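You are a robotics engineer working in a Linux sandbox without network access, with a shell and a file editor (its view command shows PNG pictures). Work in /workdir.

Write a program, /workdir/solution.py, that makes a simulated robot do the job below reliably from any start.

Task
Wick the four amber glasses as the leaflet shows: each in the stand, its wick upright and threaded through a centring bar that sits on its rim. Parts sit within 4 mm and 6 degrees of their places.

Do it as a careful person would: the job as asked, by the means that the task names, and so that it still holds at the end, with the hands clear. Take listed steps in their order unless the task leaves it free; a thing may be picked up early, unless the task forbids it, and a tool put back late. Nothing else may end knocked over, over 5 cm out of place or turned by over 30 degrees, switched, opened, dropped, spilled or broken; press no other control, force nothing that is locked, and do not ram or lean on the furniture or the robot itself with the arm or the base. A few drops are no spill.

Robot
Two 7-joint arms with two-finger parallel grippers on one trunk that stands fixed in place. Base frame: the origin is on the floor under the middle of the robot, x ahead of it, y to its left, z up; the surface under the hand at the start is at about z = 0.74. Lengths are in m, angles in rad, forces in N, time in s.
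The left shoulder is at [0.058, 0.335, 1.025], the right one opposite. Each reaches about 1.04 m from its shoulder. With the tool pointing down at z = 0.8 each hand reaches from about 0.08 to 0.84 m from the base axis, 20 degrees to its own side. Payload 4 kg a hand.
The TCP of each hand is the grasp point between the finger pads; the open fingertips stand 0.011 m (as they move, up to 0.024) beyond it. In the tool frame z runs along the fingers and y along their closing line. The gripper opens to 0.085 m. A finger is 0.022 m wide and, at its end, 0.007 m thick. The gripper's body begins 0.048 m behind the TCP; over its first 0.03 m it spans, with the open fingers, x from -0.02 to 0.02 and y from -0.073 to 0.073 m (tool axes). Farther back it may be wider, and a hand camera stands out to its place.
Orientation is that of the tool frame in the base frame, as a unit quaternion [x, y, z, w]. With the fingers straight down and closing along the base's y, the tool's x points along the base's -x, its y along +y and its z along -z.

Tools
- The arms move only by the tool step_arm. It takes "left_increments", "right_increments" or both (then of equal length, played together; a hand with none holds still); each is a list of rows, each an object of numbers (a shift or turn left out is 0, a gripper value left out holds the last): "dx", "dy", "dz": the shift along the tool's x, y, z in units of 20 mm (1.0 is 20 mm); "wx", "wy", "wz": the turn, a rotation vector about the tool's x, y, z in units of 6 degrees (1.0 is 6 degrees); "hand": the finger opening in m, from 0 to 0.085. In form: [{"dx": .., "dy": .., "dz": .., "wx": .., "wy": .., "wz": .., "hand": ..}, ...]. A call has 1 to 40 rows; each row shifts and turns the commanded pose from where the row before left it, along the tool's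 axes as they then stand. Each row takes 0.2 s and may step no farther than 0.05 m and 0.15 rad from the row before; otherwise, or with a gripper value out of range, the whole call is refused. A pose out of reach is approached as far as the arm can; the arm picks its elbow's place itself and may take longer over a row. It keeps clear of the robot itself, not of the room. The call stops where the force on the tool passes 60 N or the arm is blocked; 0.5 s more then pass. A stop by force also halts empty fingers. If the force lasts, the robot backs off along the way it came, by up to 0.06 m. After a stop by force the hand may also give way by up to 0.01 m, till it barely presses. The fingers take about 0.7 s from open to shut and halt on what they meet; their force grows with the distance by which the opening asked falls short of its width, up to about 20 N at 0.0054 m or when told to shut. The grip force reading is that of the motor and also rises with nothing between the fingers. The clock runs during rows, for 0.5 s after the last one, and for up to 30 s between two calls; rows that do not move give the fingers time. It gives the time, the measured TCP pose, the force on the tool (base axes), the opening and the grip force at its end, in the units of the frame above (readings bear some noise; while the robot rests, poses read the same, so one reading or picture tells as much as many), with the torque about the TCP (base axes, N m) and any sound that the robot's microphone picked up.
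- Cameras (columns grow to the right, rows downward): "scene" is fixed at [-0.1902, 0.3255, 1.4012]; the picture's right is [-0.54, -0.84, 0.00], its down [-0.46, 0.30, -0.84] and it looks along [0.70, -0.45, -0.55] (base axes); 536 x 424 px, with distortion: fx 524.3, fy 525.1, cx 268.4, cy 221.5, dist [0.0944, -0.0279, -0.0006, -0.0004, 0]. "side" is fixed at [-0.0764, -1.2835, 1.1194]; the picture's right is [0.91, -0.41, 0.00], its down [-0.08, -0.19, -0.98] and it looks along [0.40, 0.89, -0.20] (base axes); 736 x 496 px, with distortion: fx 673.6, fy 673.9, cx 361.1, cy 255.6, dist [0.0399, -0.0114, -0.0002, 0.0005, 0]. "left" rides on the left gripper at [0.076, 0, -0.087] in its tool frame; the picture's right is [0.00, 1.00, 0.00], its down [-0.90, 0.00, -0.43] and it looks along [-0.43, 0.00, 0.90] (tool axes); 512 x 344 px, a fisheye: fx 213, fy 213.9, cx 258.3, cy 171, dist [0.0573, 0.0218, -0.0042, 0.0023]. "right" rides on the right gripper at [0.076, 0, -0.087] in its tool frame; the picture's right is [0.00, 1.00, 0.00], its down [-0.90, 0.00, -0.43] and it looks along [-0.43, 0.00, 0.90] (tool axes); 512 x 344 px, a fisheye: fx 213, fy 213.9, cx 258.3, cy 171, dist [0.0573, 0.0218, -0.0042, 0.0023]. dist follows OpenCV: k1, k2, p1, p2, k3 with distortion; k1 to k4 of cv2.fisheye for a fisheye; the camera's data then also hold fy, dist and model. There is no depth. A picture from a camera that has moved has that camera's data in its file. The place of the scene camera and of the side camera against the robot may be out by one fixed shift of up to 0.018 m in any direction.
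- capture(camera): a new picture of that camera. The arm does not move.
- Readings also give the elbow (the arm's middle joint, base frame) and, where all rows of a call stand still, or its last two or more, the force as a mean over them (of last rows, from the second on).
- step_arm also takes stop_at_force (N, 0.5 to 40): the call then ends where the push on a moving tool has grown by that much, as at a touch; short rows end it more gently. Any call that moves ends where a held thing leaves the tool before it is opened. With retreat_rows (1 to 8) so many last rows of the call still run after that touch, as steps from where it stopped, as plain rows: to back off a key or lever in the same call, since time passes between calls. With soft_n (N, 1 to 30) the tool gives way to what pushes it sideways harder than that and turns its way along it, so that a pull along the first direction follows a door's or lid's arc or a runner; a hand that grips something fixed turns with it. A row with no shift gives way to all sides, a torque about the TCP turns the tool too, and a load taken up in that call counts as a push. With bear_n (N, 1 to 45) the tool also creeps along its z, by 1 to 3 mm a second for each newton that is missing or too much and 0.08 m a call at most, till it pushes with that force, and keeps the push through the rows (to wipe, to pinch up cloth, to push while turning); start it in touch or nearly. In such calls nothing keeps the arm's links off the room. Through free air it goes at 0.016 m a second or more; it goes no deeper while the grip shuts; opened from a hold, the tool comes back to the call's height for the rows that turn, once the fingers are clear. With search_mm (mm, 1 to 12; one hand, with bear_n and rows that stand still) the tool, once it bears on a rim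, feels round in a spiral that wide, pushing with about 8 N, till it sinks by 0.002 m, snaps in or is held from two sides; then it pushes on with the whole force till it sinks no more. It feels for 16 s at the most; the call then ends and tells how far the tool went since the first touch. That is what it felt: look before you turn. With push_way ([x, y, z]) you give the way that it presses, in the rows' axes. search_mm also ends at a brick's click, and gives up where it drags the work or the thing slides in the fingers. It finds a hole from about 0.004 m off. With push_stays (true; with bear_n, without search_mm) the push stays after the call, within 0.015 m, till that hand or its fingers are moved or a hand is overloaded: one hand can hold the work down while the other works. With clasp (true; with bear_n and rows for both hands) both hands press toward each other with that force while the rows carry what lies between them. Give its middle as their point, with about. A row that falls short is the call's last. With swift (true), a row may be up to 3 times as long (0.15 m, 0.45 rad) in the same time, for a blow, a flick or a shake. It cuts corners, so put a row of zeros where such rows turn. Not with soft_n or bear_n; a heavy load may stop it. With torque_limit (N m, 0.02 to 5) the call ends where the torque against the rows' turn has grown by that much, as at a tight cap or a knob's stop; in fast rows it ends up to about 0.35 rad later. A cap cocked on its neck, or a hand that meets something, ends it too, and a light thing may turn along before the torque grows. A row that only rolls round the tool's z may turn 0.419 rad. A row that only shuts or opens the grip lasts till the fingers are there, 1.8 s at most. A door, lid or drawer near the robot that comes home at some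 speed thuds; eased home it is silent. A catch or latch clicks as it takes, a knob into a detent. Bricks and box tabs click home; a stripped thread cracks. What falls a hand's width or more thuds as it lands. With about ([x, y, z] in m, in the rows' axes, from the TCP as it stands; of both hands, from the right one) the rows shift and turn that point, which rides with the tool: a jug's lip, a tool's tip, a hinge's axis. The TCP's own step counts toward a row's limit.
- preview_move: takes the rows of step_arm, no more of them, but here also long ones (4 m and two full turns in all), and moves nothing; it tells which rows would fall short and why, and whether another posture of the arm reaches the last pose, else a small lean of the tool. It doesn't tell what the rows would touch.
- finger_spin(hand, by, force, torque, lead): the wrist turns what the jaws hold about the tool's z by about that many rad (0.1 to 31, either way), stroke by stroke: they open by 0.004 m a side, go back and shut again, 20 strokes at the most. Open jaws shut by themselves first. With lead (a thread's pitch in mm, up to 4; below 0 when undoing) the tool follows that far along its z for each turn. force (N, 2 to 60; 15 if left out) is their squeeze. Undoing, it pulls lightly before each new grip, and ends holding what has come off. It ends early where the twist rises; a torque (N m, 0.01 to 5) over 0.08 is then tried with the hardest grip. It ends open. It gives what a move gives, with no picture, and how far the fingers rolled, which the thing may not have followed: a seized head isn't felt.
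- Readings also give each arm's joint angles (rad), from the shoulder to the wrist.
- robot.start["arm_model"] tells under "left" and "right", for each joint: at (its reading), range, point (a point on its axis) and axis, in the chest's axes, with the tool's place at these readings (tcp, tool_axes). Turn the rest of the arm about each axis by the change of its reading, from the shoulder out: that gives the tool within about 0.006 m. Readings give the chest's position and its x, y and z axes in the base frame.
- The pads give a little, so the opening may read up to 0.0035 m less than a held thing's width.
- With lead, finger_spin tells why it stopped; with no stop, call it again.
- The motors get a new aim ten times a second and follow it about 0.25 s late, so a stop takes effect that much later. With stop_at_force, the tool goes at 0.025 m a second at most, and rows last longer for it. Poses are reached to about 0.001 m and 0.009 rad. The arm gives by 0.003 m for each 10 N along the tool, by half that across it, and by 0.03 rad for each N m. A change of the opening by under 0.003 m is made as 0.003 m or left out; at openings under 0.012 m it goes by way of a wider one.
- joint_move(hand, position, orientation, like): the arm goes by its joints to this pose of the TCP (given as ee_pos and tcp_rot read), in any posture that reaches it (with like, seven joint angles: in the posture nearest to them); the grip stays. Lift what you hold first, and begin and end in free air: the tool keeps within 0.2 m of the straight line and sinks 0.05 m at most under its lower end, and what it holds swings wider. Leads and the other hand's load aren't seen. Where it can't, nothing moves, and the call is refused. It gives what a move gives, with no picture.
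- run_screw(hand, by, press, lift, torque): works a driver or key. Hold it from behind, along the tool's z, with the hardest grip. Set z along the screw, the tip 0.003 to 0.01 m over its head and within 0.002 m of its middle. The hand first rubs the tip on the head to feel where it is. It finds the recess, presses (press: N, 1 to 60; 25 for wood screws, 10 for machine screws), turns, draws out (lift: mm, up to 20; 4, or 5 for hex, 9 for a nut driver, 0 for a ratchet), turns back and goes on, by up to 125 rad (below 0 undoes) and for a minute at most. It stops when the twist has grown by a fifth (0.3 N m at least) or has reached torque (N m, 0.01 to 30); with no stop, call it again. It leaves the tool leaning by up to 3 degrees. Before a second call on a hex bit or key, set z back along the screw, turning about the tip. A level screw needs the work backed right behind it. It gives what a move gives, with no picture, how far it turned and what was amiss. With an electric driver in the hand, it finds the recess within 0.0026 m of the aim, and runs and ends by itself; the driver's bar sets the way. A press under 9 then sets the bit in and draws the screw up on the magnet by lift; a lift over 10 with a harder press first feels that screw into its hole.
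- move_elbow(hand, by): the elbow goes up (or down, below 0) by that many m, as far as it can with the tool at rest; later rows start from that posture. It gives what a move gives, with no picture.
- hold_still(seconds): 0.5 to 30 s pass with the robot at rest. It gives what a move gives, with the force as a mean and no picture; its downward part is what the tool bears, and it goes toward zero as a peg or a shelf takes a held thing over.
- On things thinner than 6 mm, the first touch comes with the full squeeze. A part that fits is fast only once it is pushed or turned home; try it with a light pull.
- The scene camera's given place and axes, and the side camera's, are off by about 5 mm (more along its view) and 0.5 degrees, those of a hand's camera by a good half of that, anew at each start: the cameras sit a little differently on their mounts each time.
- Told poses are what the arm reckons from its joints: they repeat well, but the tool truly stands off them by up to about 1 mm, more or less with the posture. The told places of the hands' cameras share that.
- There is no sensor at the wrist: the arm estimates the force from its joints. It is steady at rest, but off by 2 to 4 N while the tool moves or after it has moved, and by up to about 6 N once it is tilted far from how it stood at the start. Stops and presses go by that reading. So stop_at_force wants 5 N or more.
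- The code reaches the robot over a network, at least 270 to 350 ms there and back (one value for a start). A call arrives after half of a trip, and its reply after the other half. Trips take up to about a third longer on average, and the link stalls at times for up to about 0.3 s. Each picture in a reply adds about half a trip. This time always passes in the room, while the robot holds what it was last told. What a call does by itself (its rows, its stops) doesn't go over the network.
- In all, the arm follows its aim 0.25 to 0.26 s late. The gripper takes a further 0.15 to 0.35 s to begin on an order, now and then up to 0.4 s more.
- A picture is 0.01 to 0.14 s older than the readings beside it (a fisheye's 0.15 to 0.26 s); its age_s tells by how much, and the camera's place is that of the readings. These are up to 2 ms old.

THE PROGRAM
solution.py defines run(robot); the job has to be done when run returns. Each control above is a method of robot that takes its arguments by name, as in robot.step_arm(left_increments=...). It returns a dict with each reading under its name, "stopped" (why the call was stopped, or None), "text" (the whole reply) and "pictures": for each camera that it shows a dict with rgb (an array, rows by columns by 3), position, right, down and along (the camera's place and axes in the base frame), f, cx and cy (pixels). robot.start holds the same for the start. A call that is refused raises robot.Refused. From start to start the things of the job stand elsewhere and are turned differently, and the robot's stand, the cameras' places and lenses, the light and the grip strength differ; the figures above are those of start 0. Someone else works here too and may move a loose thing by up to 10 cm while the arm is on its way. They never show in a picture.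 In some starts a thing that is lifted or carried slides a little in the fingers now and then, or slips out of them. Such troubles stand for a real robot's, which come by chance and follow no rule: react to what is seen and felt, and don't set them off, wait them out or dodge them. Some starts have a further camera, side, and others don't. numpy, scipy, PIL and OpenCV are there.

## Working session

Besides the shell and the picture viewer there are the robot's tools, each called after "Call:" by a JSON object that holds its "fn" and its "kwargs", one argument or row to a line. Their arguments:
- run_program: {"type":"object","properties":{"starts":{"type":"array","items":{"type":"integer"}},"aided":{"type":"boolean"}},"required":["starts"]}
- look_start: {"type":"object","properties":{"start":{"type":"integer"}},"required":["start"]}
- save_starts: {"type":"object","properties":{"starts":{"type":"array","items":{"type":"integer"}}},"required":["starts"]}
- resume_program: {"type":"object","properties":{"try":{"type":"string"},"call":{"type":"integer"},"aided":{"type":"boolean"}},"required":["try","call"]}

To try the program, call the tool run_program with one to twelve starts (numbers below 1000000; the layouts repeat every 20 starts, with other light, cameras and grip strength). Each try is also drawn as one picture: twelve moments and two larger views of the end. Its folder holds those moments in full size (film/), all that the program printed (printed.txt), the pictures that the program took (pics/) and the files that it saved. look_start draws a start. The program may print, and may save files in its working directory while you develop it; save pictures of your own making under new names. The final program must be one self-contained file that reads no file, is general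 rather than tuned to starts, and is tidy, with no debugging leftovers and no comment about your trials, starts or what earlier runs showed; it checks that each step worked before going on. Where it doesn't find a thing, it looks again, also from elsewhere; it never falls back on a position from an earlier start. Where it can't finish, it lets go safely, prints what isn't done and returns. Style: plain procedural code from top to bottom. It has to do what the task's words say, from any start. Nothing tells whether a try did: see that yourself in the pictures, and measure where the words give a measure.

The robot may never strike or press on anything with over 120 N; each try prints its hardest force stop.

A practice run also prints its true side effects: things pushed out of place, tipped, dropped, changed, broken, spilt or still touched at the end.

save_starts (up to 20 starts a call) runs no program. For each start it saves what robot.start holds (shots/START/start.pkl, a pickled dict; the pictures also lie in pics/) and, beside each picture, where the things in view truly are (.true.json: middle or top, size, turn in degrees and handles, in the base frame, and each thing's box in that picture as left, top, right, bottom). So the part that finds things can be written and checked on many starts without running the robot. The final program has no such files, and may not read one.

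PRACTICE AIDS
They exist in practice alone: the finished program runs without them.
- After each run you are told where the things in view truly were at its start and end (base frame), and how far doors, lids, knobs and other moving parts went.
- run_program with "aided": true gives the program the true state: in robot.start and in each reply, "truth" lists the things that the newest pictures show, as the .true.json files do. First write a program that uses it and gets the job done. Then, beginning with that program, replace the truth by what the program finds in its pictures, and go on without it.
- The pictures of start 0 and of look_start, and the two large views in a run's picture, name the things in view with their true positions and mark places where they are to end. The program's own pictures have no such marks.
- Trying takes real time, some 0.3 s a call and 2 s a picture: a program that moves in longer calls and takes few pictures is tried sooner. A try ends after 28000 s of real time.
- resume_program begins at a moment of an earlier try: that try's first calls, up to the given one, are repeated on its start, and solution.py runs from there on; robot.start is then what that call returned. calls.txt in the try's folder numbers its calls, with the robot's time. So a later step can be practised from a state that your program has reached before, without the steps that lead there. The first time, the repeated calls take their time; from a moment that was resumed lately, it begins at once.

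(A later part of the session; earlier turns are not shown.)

View /tmp/last_041.png

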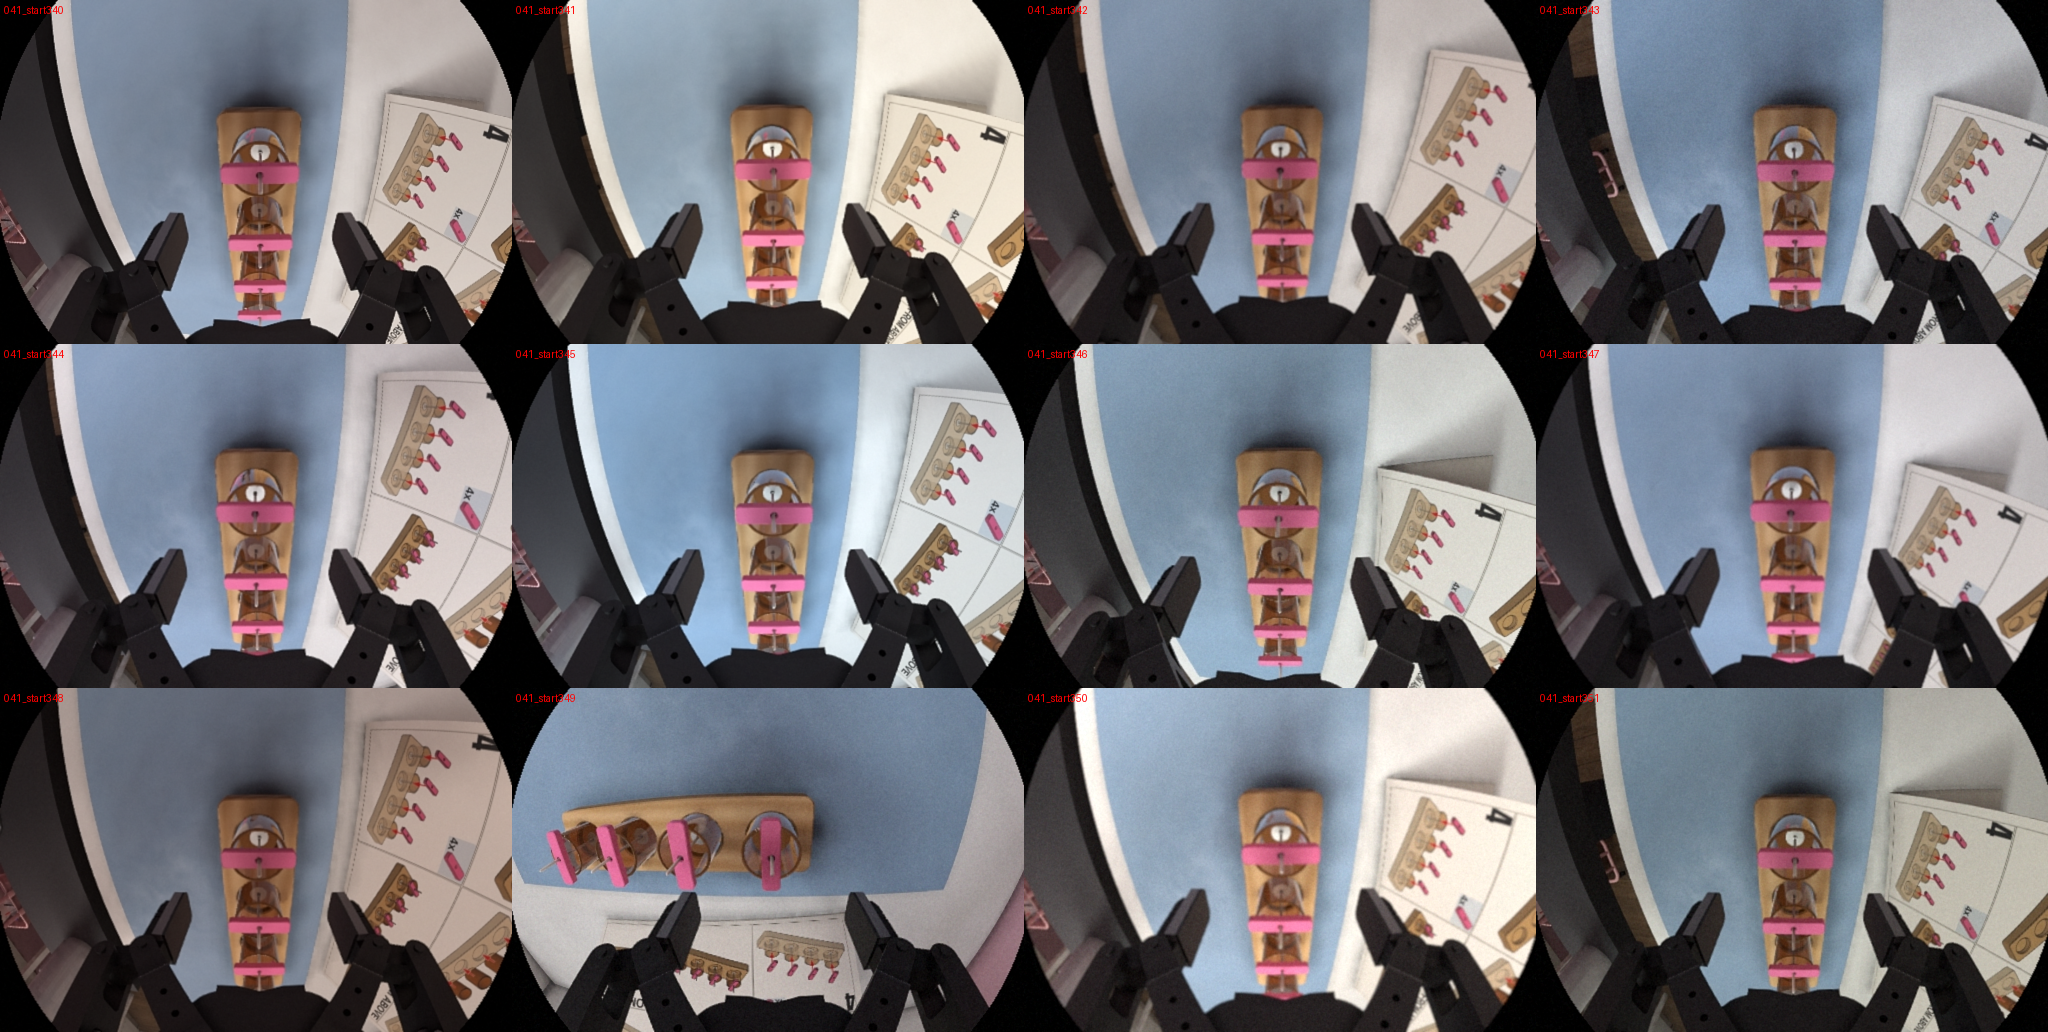

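View /tmp/last_043.png

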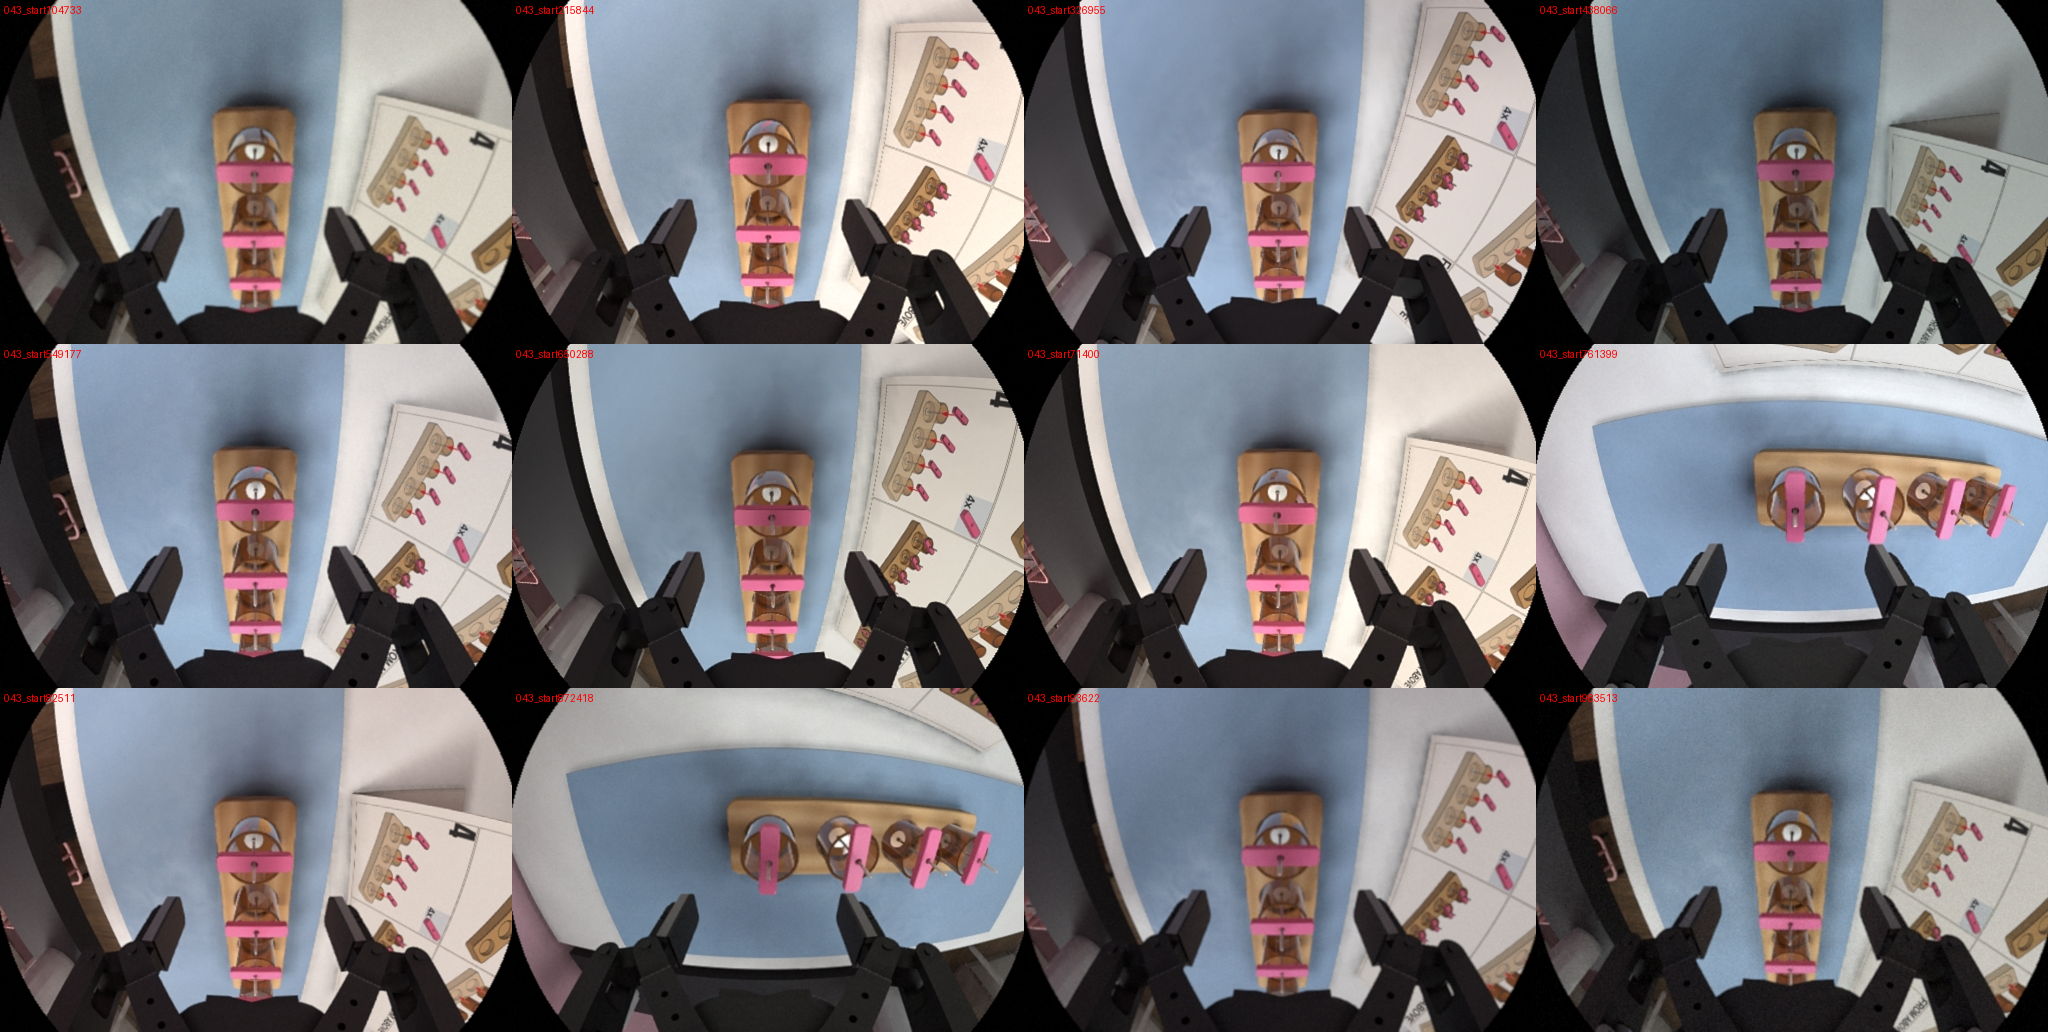

